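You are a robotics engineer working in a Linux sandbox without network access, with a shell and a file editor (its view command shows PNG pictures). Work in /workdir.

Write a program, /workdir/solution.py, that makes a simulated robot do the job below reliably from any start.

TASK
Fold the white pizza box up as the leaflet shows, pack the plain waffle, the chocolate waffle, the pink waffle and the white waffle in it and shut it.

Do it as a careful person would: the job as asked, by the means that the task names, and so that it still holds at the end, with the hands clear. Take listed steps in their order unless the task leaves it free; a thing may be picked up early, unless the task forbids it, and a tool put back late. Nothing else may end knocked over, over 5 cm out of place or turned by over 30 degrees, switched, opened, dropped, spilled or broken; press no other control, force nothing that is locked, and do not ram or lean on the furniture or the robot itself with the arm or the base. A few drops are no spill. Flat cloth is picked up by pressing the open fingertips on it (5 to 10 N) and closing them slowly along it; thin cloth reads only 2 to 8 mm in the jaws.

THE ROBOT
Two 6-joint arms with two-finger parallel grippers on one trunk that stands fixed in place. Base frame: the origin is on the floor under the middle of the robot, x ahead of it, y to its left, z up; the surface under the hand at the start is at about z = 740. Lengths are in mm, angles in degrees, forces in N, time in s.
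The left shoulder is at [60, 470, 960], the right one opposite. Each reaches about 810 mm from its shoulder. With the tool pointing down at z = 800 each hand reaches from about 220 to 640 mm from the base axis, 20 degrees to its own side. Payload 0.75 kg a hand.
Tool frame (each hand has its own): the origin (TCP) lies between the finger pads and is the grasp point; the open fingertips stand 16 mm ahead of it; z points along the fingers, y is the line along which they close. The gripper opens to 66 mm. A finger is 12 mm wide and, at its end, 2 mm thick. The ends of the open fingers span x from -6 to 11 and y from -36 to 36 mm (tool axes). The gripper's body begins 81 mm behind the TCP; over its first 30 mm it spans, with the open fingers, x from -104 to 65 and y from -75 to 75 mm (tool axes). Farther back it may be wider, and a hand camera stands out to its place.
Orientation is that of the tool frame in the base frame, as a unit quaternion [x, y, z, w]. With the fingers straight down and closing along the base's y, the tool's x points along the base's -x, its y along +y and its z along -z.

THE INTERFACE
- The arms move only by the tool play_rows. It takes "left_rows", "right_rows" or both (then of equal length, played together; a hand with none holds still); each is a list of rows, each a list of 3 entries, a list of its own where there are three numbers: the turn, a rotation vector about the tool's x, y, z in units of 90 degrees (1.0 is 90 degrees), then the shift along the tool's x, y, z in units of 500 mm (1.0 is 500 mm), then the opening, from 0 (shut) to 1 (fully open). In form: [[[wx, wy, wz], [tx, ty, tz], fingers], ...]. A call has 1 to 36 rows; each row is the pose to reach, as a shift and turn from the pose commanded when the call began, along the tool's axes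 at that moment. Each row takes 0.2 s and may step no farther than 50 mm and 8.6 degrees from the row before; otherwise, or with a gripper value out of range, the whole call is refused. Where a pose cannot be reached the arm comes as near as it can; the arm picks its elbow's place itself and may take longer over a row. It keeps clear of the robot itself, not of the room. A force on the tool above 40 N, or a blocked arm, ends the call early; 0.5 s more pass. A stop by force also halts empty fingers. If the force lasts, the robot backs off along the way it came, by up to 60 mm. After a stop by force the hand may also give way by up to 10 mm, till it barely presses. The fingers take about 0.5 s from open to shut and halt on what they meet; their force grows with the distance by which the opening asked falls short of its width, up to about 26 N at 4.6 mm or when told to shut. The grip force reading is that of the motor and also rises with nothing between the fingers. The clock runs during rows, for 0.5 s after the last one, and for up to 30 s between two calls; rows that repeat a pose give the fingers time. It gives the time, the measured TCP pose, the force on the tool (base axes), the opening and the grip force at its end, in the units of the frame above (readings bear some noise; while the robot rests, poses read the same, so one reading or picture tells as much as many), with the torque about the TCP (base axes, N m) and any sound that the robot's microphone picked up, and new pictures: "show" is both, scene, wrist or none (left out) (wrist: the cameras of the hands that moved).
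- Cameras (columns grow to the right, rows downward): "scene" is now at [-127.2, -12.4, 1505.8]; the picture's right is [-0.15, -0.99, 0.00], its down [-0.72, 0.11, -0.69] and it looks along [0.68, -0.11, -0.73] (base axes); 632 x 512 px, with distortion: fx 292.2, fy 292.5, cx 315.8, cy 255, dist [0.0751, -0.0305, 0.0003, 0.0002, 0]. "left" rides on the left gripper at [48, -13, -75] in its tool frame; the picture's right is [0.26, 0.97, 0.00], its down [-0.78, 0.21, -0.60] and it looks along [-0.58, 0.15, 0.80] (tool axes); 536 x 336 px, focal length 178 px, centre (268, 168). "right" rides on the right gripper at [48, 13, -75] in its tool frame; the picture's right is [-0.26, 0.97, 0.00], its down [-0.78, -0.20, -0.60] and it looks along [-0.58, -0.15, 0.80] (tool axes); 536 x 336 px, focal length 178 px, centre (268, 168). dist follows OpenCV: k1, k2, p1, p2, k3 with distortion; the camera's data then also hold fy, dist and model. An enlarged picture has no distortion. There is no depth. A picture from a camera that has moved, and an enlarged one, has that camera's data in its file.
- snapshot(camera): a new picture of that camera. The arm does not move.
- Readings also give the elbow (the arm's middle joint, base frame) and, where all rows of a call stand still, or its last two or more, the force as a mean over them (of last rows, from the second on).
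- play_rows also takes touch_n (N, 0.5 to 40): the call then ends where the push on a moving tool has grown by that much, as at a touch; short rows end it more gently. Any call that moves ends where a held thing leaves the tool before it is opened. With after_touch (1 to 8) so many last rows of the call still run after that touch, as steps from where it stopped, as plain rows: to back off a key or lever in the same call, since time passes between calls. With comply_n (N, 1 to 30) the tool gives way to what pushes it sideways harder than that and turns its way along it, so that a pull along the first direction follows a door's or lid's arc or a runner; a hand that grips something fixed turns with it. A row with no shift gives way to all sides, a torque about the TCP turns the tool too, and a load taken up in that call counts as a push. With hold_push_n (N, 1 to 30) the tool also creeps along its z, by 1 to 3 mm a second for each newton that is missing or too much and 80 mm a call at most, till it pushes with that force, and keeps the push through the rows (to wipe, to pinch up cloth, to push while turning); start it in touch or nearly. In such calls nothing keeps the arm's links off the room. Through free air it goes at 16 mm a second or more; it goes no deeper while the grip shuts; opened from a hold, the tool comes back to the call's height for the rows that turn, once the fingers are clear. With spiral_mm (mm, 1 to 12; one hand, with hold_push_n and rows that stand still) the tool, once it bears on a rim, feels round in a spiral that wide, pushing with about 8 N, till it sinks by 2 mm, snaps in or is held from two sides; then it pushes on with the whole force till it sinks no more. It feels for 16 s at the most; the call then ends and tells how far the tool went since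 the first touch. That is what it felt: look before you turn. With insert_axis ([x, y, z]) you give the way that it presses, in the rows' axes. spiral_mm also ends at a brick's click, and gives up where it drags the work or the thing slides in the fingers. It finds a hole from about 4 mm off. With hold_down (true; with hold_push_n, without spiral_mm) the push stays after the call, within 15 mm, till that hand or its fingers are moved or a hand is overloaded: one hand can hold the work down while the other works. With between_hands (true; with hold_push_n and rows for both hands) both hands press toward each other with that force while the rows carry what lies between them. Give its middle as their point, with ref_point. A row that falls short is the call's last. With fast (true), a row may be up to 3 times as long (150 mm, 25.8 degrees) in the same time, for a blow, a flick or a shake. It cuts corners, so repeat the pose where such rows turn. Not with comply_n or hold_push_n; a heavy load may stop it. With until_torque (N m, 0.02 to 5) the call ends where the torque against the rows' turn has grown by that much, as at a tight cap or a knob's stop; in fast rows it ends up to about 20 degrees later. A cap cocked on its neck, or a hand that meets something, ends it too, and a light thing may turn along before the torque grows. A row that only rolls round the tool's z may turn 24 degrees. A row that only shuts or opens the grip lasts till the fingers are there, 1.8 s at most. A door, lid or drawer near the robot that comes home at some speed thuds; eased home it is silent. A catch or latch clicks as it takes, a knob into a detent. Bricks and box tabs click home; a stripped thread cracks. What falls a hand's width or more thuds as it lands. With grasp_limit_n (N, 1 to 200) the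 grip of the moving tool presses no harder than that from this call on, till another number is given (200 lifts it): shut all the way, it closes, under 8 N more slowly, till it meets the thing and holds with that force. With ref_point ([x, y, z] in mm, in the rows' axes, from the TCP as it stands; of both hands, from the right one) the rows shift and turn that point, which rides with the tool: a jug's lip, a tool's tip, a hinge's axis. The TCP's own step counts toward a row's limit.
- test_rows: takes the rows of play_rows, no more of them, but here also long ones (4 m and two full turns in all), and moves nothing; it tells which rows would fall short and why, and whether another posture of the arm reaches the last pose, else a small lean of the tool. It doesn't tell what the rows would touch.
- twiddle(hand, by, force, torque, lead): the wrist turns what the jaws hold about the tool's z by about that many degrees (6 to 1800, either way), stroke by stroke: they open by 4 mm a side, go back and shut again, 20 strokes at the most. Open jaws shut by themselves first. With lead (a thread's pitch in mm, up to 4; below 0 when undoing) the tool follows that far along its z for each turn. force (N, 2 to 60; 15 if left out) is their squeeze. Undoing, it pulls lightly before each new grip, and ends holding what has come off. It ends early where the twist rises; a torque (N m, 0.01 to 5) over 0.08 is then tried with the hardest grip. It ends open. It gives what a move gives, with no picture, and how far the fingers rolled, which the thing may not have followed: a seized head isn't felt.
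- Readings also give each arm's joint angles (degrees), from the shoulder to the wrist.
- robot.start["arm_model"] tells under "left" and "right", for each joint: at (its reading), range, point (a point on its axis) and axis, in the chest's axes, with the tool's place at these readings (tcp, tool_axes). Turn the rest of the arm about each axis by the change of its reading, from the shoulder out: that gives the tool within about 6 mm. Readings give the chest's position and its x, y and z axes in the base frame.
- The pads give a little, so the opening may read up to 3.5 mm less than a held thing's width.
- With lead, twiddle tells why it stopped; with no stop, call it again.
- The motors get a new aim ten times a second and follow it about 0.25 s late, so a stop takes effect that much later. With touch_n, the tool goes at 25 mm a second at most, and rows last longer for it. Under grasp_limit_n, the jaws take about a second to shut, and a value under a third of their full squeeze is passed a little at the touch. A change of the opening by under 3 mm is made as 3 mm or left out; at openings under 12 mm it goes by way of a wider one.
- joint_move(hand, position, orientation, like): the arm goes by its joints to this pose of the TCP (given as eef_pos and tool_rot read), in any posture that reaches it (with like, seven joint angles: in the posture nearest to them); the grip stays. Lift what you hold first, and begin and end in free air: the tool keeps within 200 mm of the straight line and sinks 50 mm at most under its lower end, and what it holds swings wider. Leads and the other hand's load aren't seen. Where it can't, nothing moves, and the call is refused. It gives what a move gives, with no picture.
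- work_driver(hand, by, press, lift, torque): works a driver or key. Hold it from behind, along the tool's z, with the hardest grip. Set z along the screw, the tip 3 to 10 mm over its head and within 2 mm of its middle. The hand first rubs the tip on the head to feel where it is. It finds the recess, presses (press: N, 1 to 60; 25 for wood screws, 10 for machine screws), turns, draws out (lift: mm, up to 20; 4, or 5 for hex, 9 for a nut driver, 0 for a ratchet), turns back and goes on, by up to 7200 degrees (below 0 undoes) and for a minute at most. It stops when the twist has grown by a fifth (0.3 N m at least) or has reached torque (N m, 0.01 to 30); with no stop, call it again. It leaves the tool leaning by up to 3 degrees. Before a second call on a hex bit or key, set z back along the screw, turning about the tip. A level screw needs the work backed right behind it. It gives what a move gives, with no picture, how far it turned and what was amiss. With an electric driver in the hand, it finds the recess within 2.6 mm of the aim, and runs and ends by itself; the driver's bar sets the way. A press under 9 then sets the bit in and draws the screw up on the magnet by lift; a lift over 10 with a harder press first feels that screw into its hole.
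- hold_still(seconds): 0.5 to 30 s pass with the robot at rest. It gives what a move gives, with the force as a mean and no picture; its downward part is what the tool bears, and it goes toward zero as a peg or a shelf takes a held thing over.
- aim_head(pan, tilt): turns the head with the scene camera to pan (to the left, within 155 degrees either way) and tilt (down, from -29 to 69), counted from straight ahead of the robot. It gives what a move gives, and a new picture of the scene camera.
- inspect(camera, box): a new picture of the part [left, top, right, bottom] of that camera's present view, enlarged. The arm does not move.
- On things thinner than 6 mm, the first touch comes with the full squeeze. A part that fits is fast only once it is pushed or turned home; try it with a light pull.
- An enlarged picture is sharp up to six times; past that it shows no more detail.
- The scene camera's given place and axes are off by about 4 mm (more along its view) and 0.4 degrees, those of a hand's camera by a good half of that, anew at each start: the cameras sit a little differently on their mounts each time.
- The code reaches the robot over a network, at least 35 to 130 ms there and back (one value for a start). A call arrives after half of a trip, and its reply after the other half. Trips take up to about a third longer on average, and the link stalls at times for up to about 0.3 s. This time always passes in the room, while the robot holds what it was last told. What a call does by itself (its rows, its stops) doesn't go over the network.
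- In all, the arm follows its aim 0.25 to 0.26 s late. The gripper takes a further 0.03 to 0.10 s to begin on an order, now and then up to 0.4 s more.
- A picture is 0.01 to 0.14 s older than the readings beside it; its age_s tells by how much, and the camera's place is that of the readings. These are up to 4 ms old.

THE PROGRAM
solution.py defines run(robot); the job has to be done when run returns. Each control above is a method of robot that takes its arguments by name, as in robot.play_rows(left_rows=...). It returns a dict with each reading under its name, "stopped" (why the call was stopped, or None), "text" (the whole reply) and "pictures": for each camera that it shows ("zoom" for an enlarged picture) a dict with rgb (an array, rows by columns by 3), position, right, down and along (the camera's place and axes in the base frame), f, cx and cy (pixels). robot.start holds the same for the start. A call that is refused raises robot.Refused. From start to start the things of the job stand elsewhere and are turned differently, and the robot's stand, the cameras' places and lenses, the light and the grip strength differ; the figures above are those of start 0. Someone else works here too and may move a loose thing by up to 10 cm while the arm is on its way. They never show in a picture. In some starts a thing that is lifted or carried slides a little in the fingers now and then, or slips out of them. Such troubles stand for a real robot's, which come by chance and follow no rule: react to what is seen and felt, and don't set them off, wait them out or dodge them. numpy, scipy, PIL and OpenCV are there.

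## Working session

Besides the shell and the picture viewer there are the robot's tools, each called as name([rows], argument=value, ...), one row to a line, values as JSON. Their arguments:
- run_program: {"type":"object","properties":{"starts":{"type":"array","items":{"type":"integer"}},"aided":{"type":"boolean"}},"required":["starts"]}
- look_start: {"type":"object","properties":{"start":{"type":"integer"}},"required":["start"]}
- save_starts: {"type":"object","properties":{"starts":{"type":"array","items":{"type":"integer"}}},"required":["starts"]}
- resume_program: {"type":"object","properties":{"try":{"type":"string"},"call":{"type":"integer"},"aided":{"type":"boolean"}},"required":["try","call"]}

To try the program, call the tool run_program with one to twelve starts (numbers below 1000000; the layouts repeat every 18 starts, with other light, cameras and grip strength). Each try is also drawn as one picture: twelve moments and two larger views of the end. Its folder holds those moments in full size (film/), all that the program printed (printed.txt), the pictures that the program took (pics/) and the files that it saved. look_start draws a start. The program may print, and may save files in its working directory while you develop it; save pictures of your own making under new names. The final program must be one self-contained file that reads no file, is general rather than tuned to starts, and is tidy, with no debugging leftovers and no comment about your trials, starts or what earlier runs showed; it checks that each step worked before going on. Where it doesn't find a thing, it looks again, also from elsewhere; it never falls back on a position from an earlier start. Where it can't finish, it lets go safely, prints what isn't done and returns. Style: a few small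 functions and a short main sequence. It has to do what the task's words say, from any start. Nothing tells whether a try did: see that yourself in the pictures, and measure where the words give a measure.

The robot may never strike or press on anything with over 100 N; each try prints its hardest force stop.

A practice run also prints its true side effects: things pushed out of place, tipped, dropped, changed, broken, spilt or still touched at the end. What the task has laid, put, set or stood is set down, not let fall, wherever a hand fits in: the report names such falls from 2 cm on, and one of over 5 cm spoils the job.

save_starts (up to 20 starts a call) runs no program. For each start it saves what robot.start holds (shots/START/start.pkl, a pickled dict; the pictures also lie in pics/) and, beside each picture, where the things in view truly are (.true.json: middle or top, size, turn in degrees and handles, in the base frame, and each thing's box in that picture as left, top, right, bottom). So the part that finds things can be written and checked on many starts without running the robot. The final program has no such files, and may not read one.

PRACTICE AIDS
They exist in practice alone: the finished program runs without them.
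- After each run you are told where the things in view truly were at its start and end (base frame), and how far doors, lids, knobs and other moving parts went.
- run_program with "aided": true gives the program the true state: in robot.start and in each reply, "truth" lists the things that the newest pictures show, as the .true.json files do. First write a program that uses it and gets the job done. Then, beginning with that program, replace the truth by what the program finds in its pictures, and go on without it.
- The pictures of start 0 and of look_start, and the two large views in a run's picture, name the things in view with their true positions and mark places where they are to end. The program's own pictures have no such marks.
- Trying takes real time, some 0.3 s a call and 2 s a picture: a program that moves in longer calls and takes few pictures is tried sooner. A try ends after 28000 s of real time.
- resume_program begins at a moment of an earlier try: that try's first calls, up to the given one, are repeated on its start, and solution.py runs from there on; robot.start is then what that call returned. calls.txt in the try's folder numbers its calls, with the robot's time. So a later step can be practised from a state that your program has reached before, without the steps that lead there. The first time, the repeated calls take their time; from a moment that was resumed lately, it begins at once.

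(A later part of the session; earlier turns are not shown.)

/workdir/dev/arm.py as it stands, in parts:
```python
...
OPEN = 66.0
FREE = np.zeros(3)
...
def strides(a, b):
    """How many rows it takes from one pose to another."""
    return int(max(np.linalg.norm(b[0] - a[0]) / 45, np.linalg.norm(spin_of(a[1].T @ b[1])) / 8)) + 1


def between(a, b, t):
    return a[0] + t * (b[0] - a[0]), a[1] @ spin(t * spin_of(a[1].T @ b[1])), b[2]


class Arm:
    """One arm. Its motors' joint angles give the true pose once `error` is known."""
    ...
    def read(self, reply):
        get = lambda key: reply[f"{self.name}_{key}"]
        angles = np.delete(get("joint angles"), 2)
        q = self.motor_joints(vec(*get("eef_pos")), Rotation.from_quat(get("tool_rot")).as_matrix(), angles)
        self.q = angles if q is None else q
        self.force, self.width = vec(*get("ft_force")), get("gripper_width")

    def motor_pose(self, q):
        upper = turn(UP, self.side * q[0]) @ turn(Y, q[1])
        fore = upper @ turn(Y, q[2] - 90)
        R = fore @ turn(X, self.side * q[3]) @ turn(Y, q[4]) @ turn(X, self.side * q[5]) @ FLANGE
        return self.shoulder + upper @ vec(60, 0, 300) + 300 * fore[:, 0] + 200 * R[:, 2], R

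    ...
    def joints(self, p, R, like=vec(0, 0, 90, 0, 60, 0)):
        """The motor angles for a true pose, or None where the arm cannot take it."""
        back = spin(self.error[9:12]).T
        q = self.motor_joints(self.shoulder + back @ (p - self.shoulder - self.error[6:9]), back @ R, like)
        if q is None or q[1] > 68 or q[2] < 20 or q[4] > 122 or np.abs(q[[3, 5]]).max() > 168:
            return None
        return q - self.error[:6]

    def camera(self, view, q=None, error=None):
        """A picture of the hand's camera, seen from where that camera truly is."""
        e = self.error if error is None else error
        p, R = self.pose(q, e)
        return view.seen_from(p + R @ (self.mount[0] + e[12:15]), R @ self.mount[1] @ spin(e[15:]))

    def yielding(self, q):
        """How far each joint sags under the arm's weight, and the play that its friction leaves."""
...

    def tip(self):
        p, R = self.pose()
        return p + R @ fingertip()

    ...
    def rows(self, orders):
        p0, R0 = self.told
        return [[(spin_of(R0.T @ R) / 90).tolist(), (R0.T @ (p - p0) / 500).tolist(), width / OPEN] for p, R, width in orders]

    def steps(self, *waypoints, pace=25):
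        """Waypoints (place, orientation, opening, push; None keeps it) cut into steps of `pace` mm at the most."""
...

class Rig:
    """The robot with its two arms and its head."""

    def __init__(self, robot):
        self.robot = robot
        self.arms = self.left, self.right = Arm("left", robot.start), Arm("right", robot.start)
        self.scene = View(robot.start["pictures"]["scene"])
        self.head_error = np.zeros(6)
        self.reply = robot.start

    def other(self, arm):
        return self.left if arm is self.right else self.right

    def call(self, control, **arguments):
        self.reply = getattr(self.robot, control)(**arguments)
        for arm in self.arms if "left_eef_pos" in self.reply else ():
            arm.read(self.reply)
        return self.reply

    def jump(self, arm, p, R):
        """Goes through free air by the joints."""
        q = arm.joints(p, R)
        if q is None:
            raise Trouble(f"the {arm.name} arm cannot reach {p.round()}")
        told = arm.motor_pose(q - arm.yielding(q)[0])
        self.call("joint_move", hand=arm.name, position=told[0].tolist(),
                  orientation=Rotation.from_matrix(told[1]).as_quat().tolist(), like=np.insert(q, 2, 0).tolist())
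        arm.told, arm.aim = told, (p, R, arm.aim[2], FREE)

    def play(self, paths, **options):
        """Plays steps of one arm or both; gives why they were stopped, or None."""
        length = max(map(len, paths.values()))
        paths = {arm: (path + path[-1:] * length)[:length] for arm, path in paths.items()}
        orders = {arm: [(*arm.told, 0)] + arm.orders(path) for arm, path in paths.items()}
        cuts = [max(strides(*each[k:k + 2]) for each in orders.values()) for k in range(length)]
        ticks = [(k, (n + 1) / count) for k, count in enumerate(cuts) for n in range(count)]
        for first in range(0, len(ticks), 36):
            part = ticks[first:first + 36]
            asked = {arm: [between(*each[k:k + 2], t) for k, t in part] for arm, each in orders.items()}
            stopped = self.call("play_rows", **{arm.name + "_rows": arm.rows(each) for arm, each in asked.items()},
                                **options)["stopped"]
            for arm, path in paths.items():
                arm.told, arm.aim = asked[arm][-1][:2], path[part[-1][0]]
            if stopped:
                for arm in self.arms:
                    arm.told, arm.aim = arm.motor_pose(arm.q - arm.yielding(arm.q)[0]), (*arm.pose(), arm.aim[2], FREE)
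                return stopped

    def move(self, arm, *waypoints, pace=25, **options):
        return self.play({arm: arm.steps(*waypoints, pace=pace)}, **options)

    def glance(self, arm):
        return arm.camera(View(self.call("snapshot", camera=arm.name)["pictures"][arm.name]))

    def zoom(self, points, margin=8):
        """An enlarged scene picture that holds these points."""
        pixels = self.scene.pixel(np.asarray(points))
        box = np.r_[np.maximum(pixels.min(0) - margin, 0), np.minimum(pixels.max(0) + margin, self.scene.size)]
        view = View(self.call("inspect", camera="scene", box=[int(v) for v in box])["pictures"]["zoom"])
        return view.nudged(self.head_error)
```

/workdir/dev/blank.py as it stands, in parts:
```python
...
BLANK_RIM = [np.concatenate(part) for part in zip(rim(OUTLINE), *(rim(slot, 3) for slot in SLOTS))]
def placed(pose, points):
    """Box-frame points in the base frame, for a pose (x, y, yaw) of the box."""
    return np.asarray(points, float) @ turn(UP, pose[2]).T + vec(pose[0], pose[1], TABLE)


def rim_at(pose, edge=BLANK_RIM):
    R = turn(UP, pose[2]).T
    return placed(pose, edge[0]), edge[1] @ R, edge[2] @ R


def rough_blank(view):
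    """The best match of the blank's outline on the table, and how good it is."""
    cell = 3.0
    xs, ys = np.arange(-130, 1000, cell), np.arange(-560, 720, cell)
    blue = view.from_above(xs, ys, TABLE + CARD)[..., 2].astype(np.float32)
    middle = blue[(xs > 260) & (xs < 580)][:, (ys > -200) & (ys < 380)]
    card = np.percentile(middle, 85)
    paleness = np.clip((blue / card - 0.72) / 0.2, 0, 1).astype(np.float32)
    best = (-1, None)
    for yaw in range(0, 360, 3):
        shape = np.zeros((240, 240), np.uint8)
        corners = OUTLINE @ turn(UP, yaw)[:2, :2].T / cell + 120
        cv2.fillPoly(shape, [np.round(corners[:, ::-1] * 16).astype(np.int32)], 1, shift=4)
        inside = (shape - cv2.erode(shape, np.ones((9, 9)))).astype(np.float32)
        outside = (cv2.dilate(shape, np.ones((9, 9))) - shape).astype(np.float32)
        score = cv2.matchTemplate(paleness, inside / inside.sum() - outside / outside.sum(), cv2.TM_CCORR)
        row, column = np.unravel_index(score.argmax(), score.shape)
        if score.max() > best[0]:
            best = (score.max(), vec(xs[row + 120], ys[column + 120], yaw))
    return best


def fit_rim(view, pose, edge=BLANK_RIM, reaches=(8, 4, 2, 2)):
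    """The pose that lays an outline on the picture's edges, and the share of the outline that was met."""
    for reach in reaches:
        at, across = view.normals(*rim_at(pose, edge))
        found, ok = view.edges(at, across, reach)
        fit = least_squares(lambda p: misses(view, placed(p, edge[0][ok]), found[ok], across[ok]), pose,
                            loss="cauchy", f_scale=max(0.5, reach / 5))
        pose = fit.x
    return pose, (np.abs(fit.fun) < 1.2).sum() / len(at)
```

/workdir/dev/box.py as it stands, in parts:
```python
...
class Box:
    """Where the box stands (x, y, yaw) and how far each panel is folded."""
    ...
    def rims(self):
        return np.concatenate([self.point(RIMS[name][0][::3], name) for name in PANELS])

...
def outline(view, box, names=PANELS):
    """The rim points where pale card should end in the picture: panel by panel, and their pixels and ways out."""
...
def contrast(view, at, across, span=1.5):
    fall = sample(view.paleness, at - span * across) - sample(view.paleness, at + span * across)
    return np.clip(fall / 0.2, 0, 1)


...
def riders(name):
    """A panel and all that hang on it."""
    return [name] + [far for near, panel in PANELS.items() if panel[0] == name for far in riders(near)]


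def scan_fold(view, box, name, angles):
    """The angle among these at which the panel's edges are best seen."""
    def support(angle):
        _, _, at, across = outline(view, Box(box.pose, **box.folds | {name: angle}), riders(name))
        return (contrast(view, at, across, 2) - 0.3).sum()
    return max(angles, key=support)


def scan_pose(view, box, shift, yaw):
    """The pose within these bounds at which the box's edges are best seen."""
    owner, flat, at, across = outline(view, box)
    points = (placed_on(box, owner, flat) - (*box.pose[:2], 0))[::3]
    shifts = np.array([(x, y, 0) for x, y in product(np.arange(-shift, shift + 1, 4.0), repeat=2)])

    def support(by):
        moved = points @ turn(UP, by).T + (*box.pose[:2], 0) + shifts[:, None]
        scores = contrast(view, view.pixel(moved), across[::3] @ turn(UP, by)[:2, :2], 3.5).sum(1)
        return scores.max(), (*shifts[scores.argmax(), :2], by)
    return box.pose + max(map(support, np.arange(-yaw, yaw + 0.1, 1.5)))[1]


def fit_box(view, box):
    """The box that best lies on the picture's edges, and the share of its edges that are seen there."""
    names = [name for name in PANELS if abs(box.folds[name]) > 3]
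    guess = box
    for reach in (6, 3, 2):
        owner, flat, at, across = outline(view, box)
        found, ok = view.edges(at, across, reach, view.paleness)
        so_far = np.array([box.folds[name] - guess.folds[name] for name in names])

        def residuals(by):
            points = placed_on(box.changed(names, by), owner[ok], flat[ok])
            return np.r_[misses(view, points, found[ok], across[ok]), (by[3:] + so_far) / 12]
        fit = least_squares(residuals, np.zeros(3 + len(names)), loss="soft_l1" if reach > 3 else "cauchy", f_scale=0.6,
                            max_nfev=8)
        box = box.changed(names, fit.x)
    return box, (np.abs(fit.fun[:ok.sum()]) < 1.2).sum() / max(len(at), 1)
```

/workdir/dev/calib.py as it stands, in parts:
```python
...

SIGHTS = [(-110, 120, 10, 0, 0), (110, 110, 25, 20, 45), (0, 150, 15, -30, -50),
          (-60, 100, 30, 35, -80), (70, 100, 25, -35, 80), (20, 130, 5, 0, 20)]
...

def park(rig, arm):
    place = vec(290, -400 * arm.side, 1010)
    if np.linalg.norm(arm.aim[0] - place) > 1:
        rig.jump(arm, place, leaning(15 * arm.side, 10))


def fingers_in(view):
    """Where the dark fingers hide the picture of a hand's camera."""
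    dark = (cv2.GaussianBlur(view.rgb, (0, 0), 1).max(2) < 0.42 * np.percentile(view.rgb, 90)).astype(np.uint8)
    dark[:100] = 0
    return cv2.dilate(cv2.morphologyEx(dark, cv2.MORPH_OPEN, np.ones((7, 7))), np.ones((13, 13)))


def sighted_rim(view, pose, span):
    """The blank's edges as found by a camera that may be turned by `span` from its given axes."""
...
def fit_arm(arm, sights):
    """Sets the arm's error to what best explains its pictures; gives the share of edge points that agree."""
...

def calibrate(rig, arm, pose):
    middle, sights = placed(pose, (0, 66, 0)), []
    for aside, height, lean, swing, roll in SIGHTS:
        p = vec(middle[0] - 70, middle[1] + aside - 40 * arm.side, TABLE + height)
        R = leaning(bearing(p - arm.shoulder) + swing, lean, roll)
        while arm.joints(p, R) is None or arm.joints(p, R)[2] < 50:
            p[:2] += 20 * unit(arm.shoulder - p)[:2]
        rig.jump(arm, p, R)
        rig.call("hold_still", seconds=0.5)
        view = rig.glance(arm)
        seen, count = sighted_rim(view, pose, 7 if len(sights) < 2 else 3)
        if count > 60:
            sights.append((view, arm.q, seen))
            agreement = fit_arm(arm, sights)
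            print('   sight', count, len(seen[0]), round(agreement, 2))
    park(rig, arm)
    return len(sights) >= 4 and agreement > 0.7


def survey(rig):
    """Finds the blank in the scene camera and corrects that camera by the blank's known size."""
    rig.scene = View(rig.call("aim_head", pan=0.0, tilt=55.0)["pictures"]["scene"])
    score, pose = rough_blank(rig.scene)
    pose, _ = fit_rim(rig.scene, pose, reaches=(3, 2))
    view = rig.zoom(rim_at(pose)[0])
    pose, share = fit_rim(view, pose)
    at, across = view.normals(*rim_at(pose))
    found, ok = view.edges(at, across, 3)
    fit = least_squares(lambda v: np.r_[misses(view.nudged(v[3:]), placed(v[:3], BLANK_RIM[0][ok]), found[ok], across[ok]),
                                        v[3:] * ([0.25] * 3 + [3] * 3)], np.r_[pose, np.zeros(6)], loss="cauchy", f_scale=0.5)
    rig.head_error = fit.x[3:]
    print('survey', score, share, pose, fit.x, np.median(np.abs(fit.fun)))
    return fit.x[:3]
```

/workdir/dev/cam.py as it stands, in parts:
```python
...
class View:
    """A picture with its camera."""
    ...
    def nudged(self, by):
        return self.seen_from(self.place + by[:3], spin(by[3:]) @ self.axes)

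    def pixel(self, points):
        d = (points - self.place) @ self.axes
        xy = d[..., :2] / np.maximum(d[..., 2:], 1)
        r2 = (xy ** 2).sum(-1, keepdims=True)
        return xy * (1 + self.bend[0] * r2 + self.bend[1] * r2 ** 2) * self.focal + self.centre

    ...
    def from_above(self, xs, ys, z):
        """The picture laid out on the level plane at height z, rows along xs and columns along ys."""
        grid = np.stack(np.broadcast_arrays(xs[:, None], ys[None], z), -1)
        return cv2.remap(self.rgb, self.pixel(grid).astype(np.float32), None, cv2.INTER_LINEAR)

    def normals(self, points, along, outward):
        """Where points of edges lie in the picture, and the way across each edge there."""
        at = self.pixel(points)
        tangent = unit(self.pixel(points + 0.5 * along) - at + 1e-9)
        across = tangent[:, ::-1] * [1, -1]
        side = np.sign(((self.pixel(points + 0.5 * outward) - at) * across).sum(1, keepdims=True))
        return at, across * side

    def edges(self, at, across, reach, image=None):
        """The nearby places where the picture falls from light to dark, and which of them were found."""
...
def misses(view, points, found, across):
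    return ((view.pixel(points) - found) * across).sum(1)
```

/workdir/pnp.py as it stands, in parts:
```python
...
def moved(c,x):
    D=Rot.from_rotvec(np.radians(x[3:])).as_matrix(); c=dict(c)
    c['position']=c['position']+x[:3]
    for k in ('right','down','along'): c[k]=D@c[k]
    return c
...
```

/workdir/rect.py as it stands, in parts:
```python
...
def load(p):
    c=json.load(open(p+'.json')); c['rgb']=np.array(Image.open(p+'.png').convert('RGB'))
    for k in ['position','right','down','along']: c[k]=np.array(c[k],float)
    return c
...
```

```bash
cd /workdir && grep -h "TEXT\|STOP" runs/0[2-5]*/printed.txt | sed 's/[0-9]\+/N/g' | cut -c1-230 | sort | uniq -c | sort -rn | head -20; python3 - <<'E'
import pickle,glob,re
seen=set()
for f in sorted(glob.glob('runs/0[3-5]*/log.pkl')):
    try: L=pickle.load(open(f,'rb'))
    except Exception as e: continue
    for c,S,r in L:
        t=r.get('text','')
        for w in ('out of reach','click','held thing'):
            if w in t and w not in seen:
                seen.add(w); print('##',f,c,[k for k in r if 'left' not in k and 'right' not in k], r.get('heard')); print(t[:520])
E
```

```text
     12    STOP N stopped in row N (left hand): the force on the tool passed its limit at N N (the readings are from after the stop); the commanded pose is now the measured one
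     10    STOP N stopped in row N (left hand): the held thing left the tool; the commanded pose is now the measured one
      2    TEXT N right hand out of reach, approached as far as the arm can: row N (row N: the arm would meet the robot's body; short by N.N mm and N.N degrees)
      1    TEXT N left hand out of reach, approached as far as the arm can: row N (row N: the arm can't take that pose from this posture; short by N.N mm and N.N degrees)
      1    TEXT N heard: click, click
      1    STOP N stopped in row N (right hand): the force on the tool passed its limit at N N (the readings are from after the stop); the commanded pose is now the measured one
      1    STOP N stopped (right hand): the arm was blocked (hand on the other arm); the commanded pose is now the measured one
## runs/035_start16/log.pkl play_rows ['stopped', 'text', 't', 'chest position', 'chest axes', 'head pan, tilt', 'stops so far', 'truth', 'pictures'] None
t: 511.0
left_eef_pos: [418.4, 198.4, 767.1]
left_tool_rot: [0.013, 0.999, 0.032, -0.015]
left_ft_force: [-0.7, 0.8, 1.5]
left_mean force: [0.96, -0.21, 7.85]
left_ft_torque: [-0.15, 0.0, 0.02]
left_gripper_width: 13.6
left_finger_force: 4.4
left_joint angles: [38.0, 38.2, 0.0, 91.8, -2.3, 53.7, 37.9]
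left_elbow: [242.9, 327.1, 1159.0]
right_eef_pos: [420.1, 85.9, 759.6]
right_tool_rot: [0.007, 0.923, 0.378, 0.068]
right_ft_force: [-3.2, -3.2, 4.5]
right_mean force: [1.8, 2.95, 21.53]
right_ft_torque: [0.08, -0.04,
## runs/038_start16/log.pkl play_rows ['stopped', 'text', 't', 'chest position', 'chest axes', 'head pan, tilt', 'stops so far', 'truth', 'pictures'] None
t: 528.4
left_eef_pos: [420.4, 202.6, 772.1]
left_tool_rot: [0.016, 0.999, 0.033, -0.019]
left_ft_force: [0.5, -0.8, 0.3]
left_ft_torque: [0.14, 0.11, -0.07]
left_gripper_width: 8.2
left_finger_force: 20.1
left_joint angles: [37.4, 37.7, 0.0, 91.6, -2.2, 54.8, 36.8]
left_elbow: [243.1, 330.1, 1161.0]
right_eef_pos: [326.2, 178.8, 806.9]
right_tool_rot: [0.92, 0.028, 0.157, -0.357]
right_ft_force: [2.4, 4.0, 25.9]
right_ft_torque: [0.11, 0.03, 0.0]
right_gripper_width: 0.0
right_finger_force: 25.8
right_joint angles
## runs/042_start16/log.pkl play_rows ['stopped', 'text', 't', 'chest position', 'chest axes', 'head pan, tilt', 'heard', 'stops so far', 'truth', 'pictures'] click, click
t: 543.9
left_eef_pos: [419.8, 201.0, 769.9]
left_tool_rot: [0.012, 0.999, 0.033, -0.019]
left_ft_force: [-1.9, 2.4, 2.4]
left_mean force: [-2.28, 2.58, 2.05]
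left_ft_torque: [0.12, 0.09, -0.02]
left_gripper_width: 11.2
left_finger_force: 0.3
left_joint angles: [37.5, 38.0, 0.0, 91.5, -2.1, 54.5, 37.5]
left_elbow: [244.0, 329.1, 1160.1]
right_eef_pos: [332.3, 176.2, 802.1]
right_tool_rot: [-0.582, 0.719, 0.183, 0.333]
right_ft_force: [0.0, -2.1, 23.6]
right_mean force: [-0.09, -2.25, 23.5]
right_ft_torque: [0.39, -
```

```bash
cd /workdir && grep -h "TEXT" runs/0[2-5]*/printed.txt | cut -c1-230; cat runs/042_start16/printed.txt | cut -c1-200; cat runs/041_start16/printed.txt | cut -c1-200; sed -n 90,120p runs/034_start16/printed.txt; cat runs/043_start16/printed.txt runs/044_start16/printed.txt | grep -v "^   T .*lag" | cut -c1-170
```

```text
   TEXT 7 left hand out of reach, approached as far as the arm can: row 10 (row 10: the arm can't take that pose from this posture; short by 10.0 mm and 4.0 degrees)
   TEXT 16 right hand out of reach, approached as far as the arm can: row 1 (row 1: the arm would meet the robot's body; short by 8.0 mm and 1.0 degrees)
   TEXT 18 right hand out of reach, approached as far as the arm can: row 1 (row 1: the arm would meet the robot's body; short by 17.0 mm and 2.0 degrees)
   TEXT 2 heard: click, click
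   start [90.0, 70.7, 109.5] w 8.2 F [ 0.6 -1.5 27.3] tip [ 83.8 -71.   50.9]
[  0.   0. -24.]
   TEXT 2 heard: click, click
   11 [89.6, 82.6, 97.9] w 11.2 F [ 0.  -2.1 23.6] tip [ 84.  -69.5  47.6]
   push 27 [89.6, 83.2, 97.3] w 11.6 F [ 0.5  0.4 28.2] tip [ 83.9 -69.4  47.3]
   push 30 [89.5, 82.2, 96.9] w 11.2 F [ 4.1  6.7 26.9] tip [ 83.9 -64.5  36. ]
   push 33 [89.5, 82.2, 96.9] w 11.2 F [ 3.7  7.  28.2] tip [ 83.4 -63.8  35.3]
   width 0 [89.6, 82.3, 98.2] w 8.2 F [ 3.6  6.  29.9] tip [ 83.5 -63.2  34.7]
   width 12 [89.5, 80.6, 98.5] w 12.2 F [ 3.2  5.1 27.7] tip [ 83.  -61.5  31.5]
   width 0 [89.6, 80.8, 99.7] w 8.2 F [ 3.1  4.5 28. ] tip [ 82.8 -61.2  31. ]
   width 12 [89.5, 79.0, 100.0] w 12.2 F [ 3.5  3.8 26.1] tip [ 79.2 -57.8  26.6]
   free [89.5, 79.0, 100.0] w 12.2 F [ 3.6  7.9 -3.5] tip [ 85.9 -75.6  57. ]
   off [89.5, 79.0, 100.0] w 12.2 F [ 4.1 10.2 -4.6] tip [ 84.3 -75.2  76. ]
   20 [89.5, 79.0, 100.0] w 20.1 F [ 3.5  9.  -4. ] tip [ 84.3 -75.   76.1]
   40 [89.5, 79.0, 100.0] w 40.1 F [ 3.7  9.6 -3.2] tip [ 84.3 -74.9  76.4]
STATE state.pkl at call 402
   T 12 on top w 8.2 F [-3.5 -8.3  3.5] tip [ 84.4 -74.6  57.3] fw=90 iw=120 top=59 Rs=88 Ls=89 RBe=91 LBe=86 (413, 119, 742, -180, 0)
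   T 14 push 8 w 8.2 F [ 0.   0.7 11. ] tip [ 84.6 -74.3  56. ]  
   T 16 push 16 w 8.2 F [ 0.4  2.2 19.6] tip [ 84.4 -73.6  55.2] top=60 bw=-1 
   T 18 push 24 w 8.2 F [ 2.2  2.6 26.7] tip [ 84.2 -72.   53.2]  
   T 23 width 13 w 13.3 F [-1.  -0.7 27.6] tip [ 84.2 -71.5  51.2] iw=106 top=70 bw=0 (414, 120, 742, -179, 0)
   T 26 width 18 w 18.4 F [ 1.1 -0.2 27.5] tip [ 84.2 -71.5  51.2]  
   T 29 width 24 w 24.1 F [ 1.7  1.4 26.7] tip [ 84.2 -71.5  51.1]  
   T 34 width 18 w 18.4 F [ 1.3  0.7 27.5] tip [ 84.1 -71.5  51.1]  
   T 37 width 13 w 13.3 F [ 1.5  1.3 26.9] tip [ 84.1 -71.5  51.1]  
   T 40 width 0 w 8.2 F [ 0.7 -1.5 27.4] tip [ 83.9 -71.2  50.9] iw=110 top=71 Ls=88 (413, 119, 742, 180, 0)
STATE state.pkl at call 375
Traceback (most recent call last):
  File "solution.py", line 1061, in run
    do(other, (p + 20 * UP, None, None, FREE), ()); see('off')
    ~~^^^^^^^^^^^^^^^^^^^^^^^^^^^^^^^^^^^^^^^^^^^^
  File "solution.py", line 1045, in do
    stop = rig.move(a, *w, **k)
  File "solution.py", line 398, in move
    return self.play({arm: arm.steps(*waypoints, pace=pace)}, **options)
           ~~~~~~~~~^^^^^^^^^^^^^^^^^^^^^^^^^^^^^^^^^^^^^^^^^^^^^^^^^^^^
  File "solution.py", line 389, in play
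    stopped = self.call("play_rows", **{arm.name + "_rows": plan[0] for arm, plan in plans.items()},
              ~~~~~~~~~^^^^^^^^^^^^^^^^^^^^^^^^^^^^^^^^^^^^^^^^^^^^^^^^^^^^^^^^^^^^^^^^^^^^^^^^^^^^^
  File "solution.py", line 952, in _logged
    r = _call(self, control, **a)
  File "solution.py", line 368, in call
    self.reply = getattr(self.robot, control)(**arguments)
                 ~~~~~~~~~~~~~~~~~~~~~~~~~~~~^^^^^^^^^^^^^
Refused: row 2 steps farther than a row can; nothing moved
   T 289 24 lag [1. 1. 1.] w 51/49 F [-6.  4.  6.] top=16 iw=56 RFe=91 
   T 291 27 lag [ 1. -3.  2.] w 48/46 F [-6.  3.  6.] iw=79 
   T 293 30 lag [-1. -3.  2.] w 42/43 F [-6.  3.  7.] iw=103 
   T 295 33 lag [-0. -2.  2.] w 35/36 F [-5.  2.  5.] top=15 iw=120 fw=89 RFe=90 
   T 297 36 lag [-1.  1. -2.] w 31/30 F [-4.  2.  6.] iw=126 fw=90 Rs=86 
   T 299 39 lag [-1.  3. -6.] w 24/23 F [-6.  4. 10.] iw=127 top=25 
   T 301 42 lag [-2.  3. -4.] w 16/15 F [ 0.  2. 12.] iw=123 top=45 Rs=87 
   T 303 45 lag [-1.  2. -1.] w 15/15 F [ 2. -2.  8.] top=47 
   T 305 pinch w 8.2 fw=91 iw=122 top=58 Ls=89 Rs=88 
   T 307 open iw=116 fw=89 top=44 
   LOOK 354 0.69 [419.9 119.4 180.3] front=89 ledge=90 liner=94 rs=93 rfe=88 rbe=92 ls=89 lfe=96 lbe=86 | off [5.9 0.4 0.3] 
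STATE state.pkl at call 354
   LOOK 408 0.82 [405.1 120.4 176.8] front=89 ledge=80 liner=99 rs=87 rfe=89 rbe=91 ls=89 lfe=100 lbe=86 | off [ 6.1  0.4 -0.2] 
   easiest 0 ['.', 0, 0, -1]
   grip 2.0
   LOOK 417 0.80 [435.1 159.4 178.8] front=89 ledge=81 liner=98 rs=88 rfe=89 rbe=91 ls=89 lfe=103 lbe=86 | off [ 6.1  0.4 -0.2] 
   easiest 12 ['.', 0, -10, 1]
   closed 37.7 [-3.5 -5.  19.1]
   lift right wing w 37.4 True
   T 23  Rw=50 RBe=91 Rs=90 LBe=85 (429, 159, 742, 179, 0)
   LOOK 429 0.80 [435.8 160.1 179.2] front=89 ledge=81 liner=98 rs=88 rfe=89 rbe=91 rw=21 ls=89 lfe=102 lbe=86 | off [5.8 0.1 0.2] 
   costs [18, 20, 32, 25, 66, 21]
   leans [array([-11.,  11.]), array([-11.,  11.]), array([-11.,  11.]), array([-17.,  11.])] [-1.   0.  -0.2]
   T 46 dwell F [-1.7 11.9 13.4] Rw=172 iw=100 (429, 159, 742, 179, 0)
   LOOK 454 0.82 [435.3 159.8 179.3] front=89 ledge=84 liner=99 rs=88 rfe=89 rbe=91 rw=98 ls=89 lfe=102 lbe=86 | off [6.3 0.8 0.3] 
STATE s0.pkl at call 454
   easiest 6 ['.', 0, -20, -1]
   grip 1.7
   LOOK 463 0.78 [386.  139.1 179.8] front=89 ledge=85 liner=98 rs=88 rfe=89 rbe=92 rw=97 ls=89 lfe=101 lbe=86 | off [ 6.   0.1 -0.2] 
   easiest 23 ['.', 15, 10, -1]
   closed 35.4 [3.1 4.  8.2]
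   lift left wing w 32.0 False
   T 69  Rw=100 (378, 137, 742, 179, 0)
   closed 36.7 [-3.1 -1.2 11.1]
   lift left wing w 32.0 False
   T 76   (372, 136, 742, -180, 0)
   closed 36.0 [3.6 3.1 8.5]
   lift left wing w 32.0 False
   T 83   (370, 136, 742, -179, 0)
   closed 36.0 [ 4.5  3.6 10.1]
   lift left wing w 31.6 False
   T 90   (366, 134, 742, -178, 0)
STATE state.pkl at call 494
Traceback (most recent call last):
  File "solution.py", line 1071, in run
    tuck(rig, box, 'left wing', 42, [(0, 200), (0, 170), (30, 200)])
    ~~~~^^^^^^^^^^^^^^^^^^^^^^^^^^^^^^^^^^^^^^^^^^^^^^^^^^^^^^^^^^^^
  File "solution.py", line 1057, in tuck
    lift(rig, box, name, [0, 15, -15], length); look(rig, box, **{name: range(0, 40, 4)})
    ~~~~^^^^^^^^^^^^^^^^^^^^^^^^^^^^^^^^^^^^^^
  File "solution.py", line 876, in lift
    raise Trouble(f"the {name} does not come off the table")
<run_path>.Trouble: the left wing does not come off the table
   easiest 6 ['.', 0, -20, -1]
   grip 1.7
   LOOK 463 0.75 [386.1 138.4 179.7] front=89 ledge=83 liner=96 rs=88 rfe=89 rbe=91 rw=97 ls=89 lfe=105 lbe=86 | off [ 6.1  0.4 -0.3] ledge=4
   easiest 24 ['.', 15, 10, -1]
   light 0.8999999999999986 [9.2 6.5 3.4] [-0.9  2.5 -0.3]
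   firm 2.1000000000000014 [ 3.7  3.1 13.7] [-0.7  3.8 -0.4]
   lift left wing w 3.799999999999997 True [-2.  -1.8 28.5]
   T 22  Lw=47 LBe=85 Rw=100 Ls=89 RBe=91 (378, 136, 742, 179, 0)
   LOOK 480 0.77 [377.4 137.8 180.1] front=89 ledge=85 liner=97 rs=88 rfe=89 rbe=92 rw=97 ls=89 lfe=105 lbe=86 lw=20 | off [6.4 0.8 0.1] ledge=6
   costs [999, 999, 89, 21, 22, 31]
   leans [array([ 11., -44.]), array([ 11., -35.]), array([ 11., -25.]), array([ 11., -16.])] [ 0.  -0.7 -0.7]
   T 45 dwell F [-0.8 -3.6  5.9] Lw=172 iw=100 
   LOOK 505 0.75 [377.1 138.2 180.1] front=89 ledge=86 liner=96 rs=88 rfe=89 rbe=92 rw=97 ls=89 lfe=104 lbe=86 lw=100 | off [6.1 0.2 0.1] ledge=7
STATE s0.pkl at call 505
   easiest 8 ['.', 15, 5, 1]
   light 1.2000000000000028 [-7.1 -9.  19.8] [-0.2  5.6  0.3]
   firm 3.799999999999997 [-3.8 -5.2 24.4] [0.2 3.3 0.2]
   lift flap w 3.3999999999999986 True [-1.3 -5.1 24.8]
   T 64  flap=48 Lw=100 (372, 136, 742, -180, 0)
   LOOK 522 0.77 [377.4 139.4 180.5] front=89 ledge=87 liner=96 flap=18 rs=88 rfe=89 rbe=92 rw=96 ls=89 lfe=102 lbe=86 lw=100 | off [6.4 0.4 0.5] 
   costs [999, 191, 999, 63, 52, 54]
   leans [array([  0., -11.]), array([  0., -11.]), array([  0., -11.]), array([  0., -11.])] [ 0.  -1.  -0.2]
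   T 88 dwell F [3.1 3.6 5.2] flap=171 
   LOOK 548 0.80 [377.1 140.3 180.5] front=90 ledge=89 liner=96 flap=99 rs=88 rfe=92 rbe=91 rw=97 ls=89 lfe=103 lbe=85 lw=100 | off [6.1 1.3 0.5] ledge=10
STATE state.pkl at call 548
```

```bash
cd /workdir && df -h . | tail -1; du -sh runs; ls runs/051_start16/pics | head; head -5 runs/051_start16/calls.txt; tail -3 runs/051_start16/calls.txt; python3 -c "
from PIL import Image;print(Image.open('runs/051_start16/pics/'+sorted(__import__('os').listdir('runs/051_start16/pics'))[1]).size)"; nproc; free -g
```

```text
/dev/vda        252G  3.0G   79G   4% /
1.5G	runs
626_zoom.json
626_zoom.png
635_zoom.json
635_zoom.png
645_zoom.json
645_zoom.png
654_zoom.json
654_zoom.png
655_zoom.json
655_zoom.png
1 2.3 s joint_move
2 3.7 s joint_move
3 4.9 s aim_head
4 5.5 s inspect
5 7.8 s joint_move
701 1056.8 s inspect
702 1067.4 s hold_still
703 1067.6 s inspect
(632, 511)
2
               total        used        free      shared  buff/cache   available
Mem:               3           0           3           0           0           3
Swap:              0           0           0
```

```bash
mkdir -p /workdir/src && cd /workdir/src && grep -h survey ../runs/050_start*/printed.txt | cut -c1-60; cat > 01_geometry.py <<'E'
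"""Folds the pizza box as its leaflet shows, packs the four waffles and shuts the lid.

Lengths are in mm, angles in degrees, forces in N. The box frame has its origin on the table under the
middle of the box's floor, x across the box and y from the front wall toward the lid.
"""
import copy
from collections import namedtuple
from contextlib import suppress
from itertools import product

import cv2
import numpy as np
from scipy.ndimage import gaussian_filter, map_coordinates
from scipy.optimize import least_squares
from scipy.spatial.transform import Rotation

TABLE = 740.0
CARD = 3.0
X, Y, UP = np.eye(3)


class Trouble(Exception):
    """A step that could not be finished."""


class Slip(Trouble):
    """What lay between the fingers has left them."""


# ---------------------------------------------------------------- geometry

def vec(*values):
    return np.array(values, float)


def unit(v):
    return np.asarray(v, float) / np.linalg.norm(v, axis=-1, keepdims=True)


def capped(v, most):
    return v * min(1, most / (np.linalg.norm(v) + 1e-9))


def spin(degrees):
    return Rotation.from_rotvec(degrees, degrees=True).as_matrix()


def spin_of(R):
    return Rotation.from_matrix(R).as_rotvec(degrees=True)


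def turn(axis, degrees):
    (x, y, z), c, s = axis, np.cos(np.radians(degrees)), np.sin(np.radians(degrees))
    return c * np.eye(3) + s * np.array([[0, -z, y], [z, 0, -x], [-y, x, 0]]) + (1 - c) * np.outer(axis, axis)


def wrap(degrees):
    return (degrees + 180) % 360 - 180


def polar(degrees):
    return np.cos(np.radians(degrees)), np.sin(np.radians(degrees))


def bearing(v):
    return np.degrees(np.arctan2(v[1], v[0]))


def attitude(along, closing):
    """The tool orientation whose fingers point `along` and close as nearly as may be along `closing`."""
    z = unit(along)
    y = unit(closing - np.dot(closing, z) * z)
    return np.column_stack([np.cross(y, z), y, z])


def leaning(toward, lean, roll=0):
    """Fingers leaning from straight down toward a bearing, closing across it but for the roll."""
    return turn(UP, toward) @ turn(Y, 180 - lean) @ turn(UP, roll)


def course_of(table):
    """A table whose first column counts steps, filled in step by step."""
    table = np.array(table, float)
    return np.column_stack([np.interp(np.arange(table[-1, 0] + 1), table[:, 0], part) for part in table.T[1:]])
E
cp ../dev/cam.py 02_cameras.py; cp ../dev/blank.py 03_blank.py
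python3 - <<'E'
import re
s=open('03_blank.py').read()
s=s.rstrip()+'\n'
s=s.replace('''def rim_at(pose, edge=BLANK_RIM):
    R = turn(UP, pose[2]).T
    return placed(pose, edge[0]), edge[1] @ R, edge[2] @ R''','''def rim_at(pose):
    R = turn(UP, pose[2]).T
    return placed(pose, BLANK_RIM[0]), BLANK_RIM[1] @ R, BLANK_RIM[2] @ R''')
s=s.replace('''def fit_rim(view, pose, edge=BLANK_RIM, reaches=(8, 4, 2, 2)):
    """The pose that lays an outline on the picture's edges, and the share of the outline that was met."""
    for reach in reaches:
        at, across = view.normals(*rim_at(pose, edge))
        found, ok = view.edges(at, across, reach)
        fit = least_squares(lambda p: misses(view, placed(p, edge[0][ok]), found[ok], across[ok]), pose,
                            loss="cauchy", f_scale=max(0.5, reach / 5))''','''def fit_rim(view, pose, reaches):
    """The pose that lays the blank's outline on the picture's edges, and the share of the outline that was met."""
    for reach in reaches:
        at, across = view.normals(*rim_at(pose))
        found, ok = view.edges(at, across, reach)
        if not ok.any():
            return pose, 0
        fit = least_squares(lambda p: misses(view, placed(p, BLANK_RIM[0][ok]), found[ok], across[ok]), pose,
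                            loss="cauchy", f_scale=max(0.5, reach / 5))''')
s=s.replace('''    """The best match of the blank's outline on the table, and how good it is."""''','''    """The pose at which the blank's outline best matches a pale patch on the table."""''').replace("    return best\n","    return best[1]\n")
open('03_blank.py','w').write(s)
a=open('../dev/arm.py').read()
a=a[:a.index('class Rig:')]
a=a.replace('''    def tip(self):''','''    def above(self, p, R, height, inward):
        """A place that high over p and at least that far toward the shoulder, where the hand can be turned so."""
        for back in range(inward, 200, 10):
            place = p + height * UP + back * unit((self.shoulder - p) * (0.6, 1, 0))
            q = self.joints(place, R)
            if q is not None and q[2] > 30:
                return place
        raise Trouble(f"the {self.name} arm cannot reach over {p.round()}")

    def tip(self):''')
a+='''class Rig:
    """The robot with its two arms and its head."""

    def __init__(self, robot):
        self.robot = robot
        self.arms = self.left, self.right = Arm("left", robot.start), Arm("right", robot.start)
        self.scene = View(robot.start["pictures"]["scene"])
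        self.head_error = np.zeros((2, 3))    # shift and turn of the scene camera, in its own axes
        self.clicks = 0

    def other(self, arm):
        return self.left if arm is self.right else self.right

    def call(self, control, **arguments):
        try:
            reply = getattr(self.robot, control)(**arguments)
        except self.robot.Refused as refusal:
            raise Trouble(str(refusal)) from None
        for arm in self.arms if "left_eef_pos" in reply else ():
            arm.read(reply)
        self.clicks += reply.get("heard", "").count("click")
        return reply

    def check(self, reply):
        """After a stop the motors hold the arms where they are."""
        if reply["stopped"] or "out of reach" in reply["text"]:
            for arm in self.arms:
                arm.told, arm.aim = arm.motor_pose(arm.q - arm.yielding(arm.q)[0]), (*arm.pose(), arm.aim[2], FREE)
            reason = reply["stopped"] or "a pose is out of reach"
            raise (Slip if "left the tool" in reason else Trouble)(reason)

    def jump(self, arm, p, R):
        """Goes through free air by the joints."""
        q = arm.joints(p, R)
        if q is None:
            raise Trouble(f"the {arm.name} arm cannot reach {p.round()}")
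        told = arm.motor_pose(q - arm.yielding(q)[0])
        reply = self.call("joint_move", hand=arm.name, position=told[0].tolist(),
                          orientation=Rotation.from_matrix(told[1]).as_quat().tolist(), like=np.insert(q, 2, 0).tolist())
        arm.told, arm.aim = told, (p, R, arm.aim[2], FREE)
        self.check(reply)

    def play(self, paths, **options):
        """Plays the steps of one arm or both."""
        length = max(map(len, paths.values()))
        paths = {arm: (path + path[-1:] * length)[:length] for arm, path in paths.items()}
        orders = {arm: [(*arm.told, 0)] + arm.orders(path) for arm, path in paths.items()}
        cuts = [max(strides(*each[k:k + 2]) for each in orders.values()) for k in range(length)]
        ticks = [(k, (n + 1) / count) for k, count in enumerate(cuts) for n in range(count)]
        for first in range(0, len(ticks), 36):
            part = ticks[first:first + 36]
            asked = {arm: [between(*each[k:k + 2], t) for k, t in part] for arm, each in orders.items()}
            reply = self.call("play_rows", **{arm.name + "_rows": arm.rows(each) for arm, each in asked.items()}, **options)
            for arm, path in paths.items():
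                arm.told, arm.aim = asked[arm][-1][:2], path[part[-1][0]]
            self.check(reply)

    def move(self, arm, *waypoints, pace=25, **options):
        self.play({arm: arm.steps(*waypoints, pace=pace)}, **options)

    def grip(self, arm, width, force=200):
        """Moves the fingers alone."""
        reply = self.call("play_rows", **{arm.name + "_rows": [[[0, 0, 0], [0, 0, 0], width / OPEN]] * 2}, grasp_limit_n=force)
        arm.aim = (*arm.aim[:2], width, arm.aim[3])
        self.check(reply)

    def glance(self, arm):
        return arm.camera(View(self.call("snapshot", camera=arm.name)["pictures"][arm.name]))

    def face(self, pan, tilt):
        self.scene = View(self.call("aim_head", pan=pan, tilt=tilt)["pictures"]["scene"])

    def zoom(self, points, margin=8):
        """An enlarged scene picture that holds these points."""
        pixels = self.scene.pixel(np.asarray(points))
        box = np.r_[np.maximum(pixels.min(0) - margin, 0), np.minimum(pixels.max(0) + margin, self.scene.size)]
        view = View(self.call("inspect", camera="scene", box=[int(v) for v in box])["pictures"]["zoom"])
        return view.nudged((self.head_error @ self.scene.axes.T).ravel())
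'''
open('04_arms.py','w').write(a)
b=open('../dev/box.py').read()
i=b.index('def scan_fold'); j=b.index('def scan_pose')
b=b[:i]+'''def scan_folds(view, box, guesses):
    """The guess at some folds, the first of them nearest the floor, under which their edges are best seen."""
    def support(guess):
        _, _, at, across = outline(view, Box(box.pose, **box.folds | guess), riders(next(iter(guess))))
        return (contrast(view, at, across, 2) - 0.3).sum()
    return max(guesses, key=support)


'''+b[j:]
b=b.replace('''        found, ok = view.edges(at, across, reach, view.paleness)
''','''        found, ok = view.edges(at, across, reach, view.paleness)
        if ok.sum() < 20:
            return box, 0
''').replace("/ max(len(at), 1)","/ len(at)")
b+='''

def sighting(rig, box, guesses, shift, yaw):
    view = rig.zoom(box.rims(), 12 + shift / 2)
    seen = Box(scan_pose(view, box, shift, yaw), **box.folds)
    if guesses:
        seen.folds |= scan_folds(view, seen, guesses)
    return fit_box(view, seen)


def look(rig, box, guesses=()):
    """Brings the box up to date from a picture; the guesses are for panels that have just been moved."""
    park(rig)
    seen, share = sighting(rig, box, guesses, 16, 6)
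    for viewpoint in VIEWPOINTS:
        if share < 0.6:
            rig.face(*viewpoint)
            seen, share = sighting(rig, sighting(rig, box, guesses, 112, 36)[0], guesses, 8, 3)
    if share < 0.6:
        raise Trouble("the box cannot be made out")
    box.pose, box.folds = seen.pose, seen.folds
'''
open('05_box.py','w').write(b)
c=open('../dev/calib.py').read()
c=c[:c.index('def calibrate')]
i=c.index('def park'); j=c.index('def fingers_in')
c=c[:i]+'''def park(rig):
    for arm in rig.arms:
        place = vec(290, -400 * arm.side, 1010)
        if np.linalg.norm(arm.aim[0] - place) > 1:
            rig.jump(arm, place, leaning(15 * arm.side, 10))


'''+c[j:]
c=c.replace('SIGHTS = [','VIEWPOINTS = [(0.0, 55.0), (-18.0, 48.0), (18.0, 62.0)]\nSIGHTS = [')
c+='''def calibrate(rig, arm, pose):
    """Shows the blank to the hand's camera from several sides; tells whether one error of the arm explains it all."""
    middle, sights, agreement = placed(pose, (0, 66, 0)), [], 0
    for aside, height, lean, swing, roll in SIGHTS:
        p = vec(middle[0] - 70, middle[1] + aside - 40 * arm.side, TABLE + height)
        R = leaning(bearing(p - arm.shoulder) + swing, lean, roll)
        while arm.joints(p, R) is None or arm.joints(p, R)[2] < 50:
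            p[:2] += 20 * unit(arm.shoulder - p)[:2]
        rig.jump(arm, p, R)
        rig.call("hold_still", seconds=0.5)
        view = rig.glance(arm)
        seen, count = sighted_rim(view, pose, 7 if len(sights) < 2 else 3)
        if count > 60:
            sights.append((view, arm.q, seen))
            agreement = fit_arm(arm, sights)
    return len(sights) >= 4 and agreement > 0.7


def survey(rig):
    """Finds the flat blank, and corrects the scene camera by the blank's known size."""
    for viewpoint in VIEWPOINTS:
        rig.face(*viewpoint)
        pose, _ = fit_rim(rig.scene, rough_blank(rig.scene), (3, 2))
        view = rig.zoom(rim_at(pose)[0])
        pose, share = fit_rim(view, pose, (8, 4, 2, 2))
        if share > 0.6:
            at, across = view.normals(*rim_at(pose))
            found, ok = view.edges(at, across, 3)
            best = least_squares(lambda v: np.r_[misses(view.nudged(v[3:]), placed(v[:3], BLANK_RIM[0][ok]), found[ok], across[ok]),
                                                 v[3:] * ([0.25] * 3 + [3] * 3)], np.r_[pose, np.zeros(6)],
                                 loss="cauchy", f_scale=0.5).x
            rig.head_error = best[3:].reshape(2, 3) @ rig.scene.axes
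            return Box(best[:3])
    raise Trouble("the flat box cannot be found")


def set_up(rig):
    """Finds the box and measures both arms against it, again if it was moved meanwhile."""
    park(rig)
    box = survey(rig)
    rig.white = np.median(rig.scene.from_above(*(c + np.arange(-40.0, 40) for c in box.pose[:2]), TABLE + CARD), (0, 1))
    look(rig, box)
    for arm in rig.arms:
        for _ in range(3):
            before, arm.error = box.pose, np.zeros(18)
            explained = calibrate(rig, arm, before)
            look(rig, box)
            if explained and np.abs(box.pose - before).max() < 1.5:
                break
        else:
            raise Trouble(f"the {arm.name} arm cannot be measured")
    return box
'''
open('06_measuring.py','w').write(c)
E
sed -i 's/        self.clicks = 0/        self.white = np.ones(3)    # the colour of the card in this light\n        self.clicks = 0/' 04_arms.py; grep -h "sight" ../runs/050_start[0-2]/printed.txt | tr '\n' ';'
```

```text
survey 0.7825954 0.9916666666666667 [428.6 170.5 182.9] [428
survey 0.6903774 0.7638888888888888 [393.3  45.1  21.3] [398
survey 0.84211016 0.7472222222222222 [428.7 113.2 168.1] [42
survey 0.78317565 0.9888888888888889 [418.8 183.4 169.8] [42
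survey 0.60703814 0.48055555555555557 [394.  133.5 174.1] [4
survey 0.81145036 0.8138888888888889 [437.2  80.7 167.1] [43
   sight 118 117 0.96;   sight 194 208 0.92;   sight 194 204 0.93;   sight 181 179 0.93;   sight 155 161 0.94;   sight 177 186 0.93;   sight 199 200 0.98;   sight 159 157 0.97;   sight 187 183 0.98;   sight 78 99 0.93;   sight 150 146 0.93;   sight 221 217 0.95;   sight 134 128 1.0;   sight 178 196 0.93;   sight 166 168 0.94;   sight 172 168 0.95;   sight 144 138 0.95;   sight 194 198 0.94;   sight 180 177 0.98;   sight 110 114 0.96;   sight 178 173 0.97;   sight 72 81 0.95;   sight 193 187 0.96;   sight 191 193 0.96;   sight 109 104 0.99;   sight 195 201 0.96;   sight 175 184 0.94;   sight 187 185 0.95;   sight 131 130 0.94;   sight 161 175 0.93;   sight 174 184 0.94;   sight 158 152 0.96;   sight 177 175 0.96;   sight 61 74 0.87;   sight 179 184 0.89;   sight 166 161 0.9;
```

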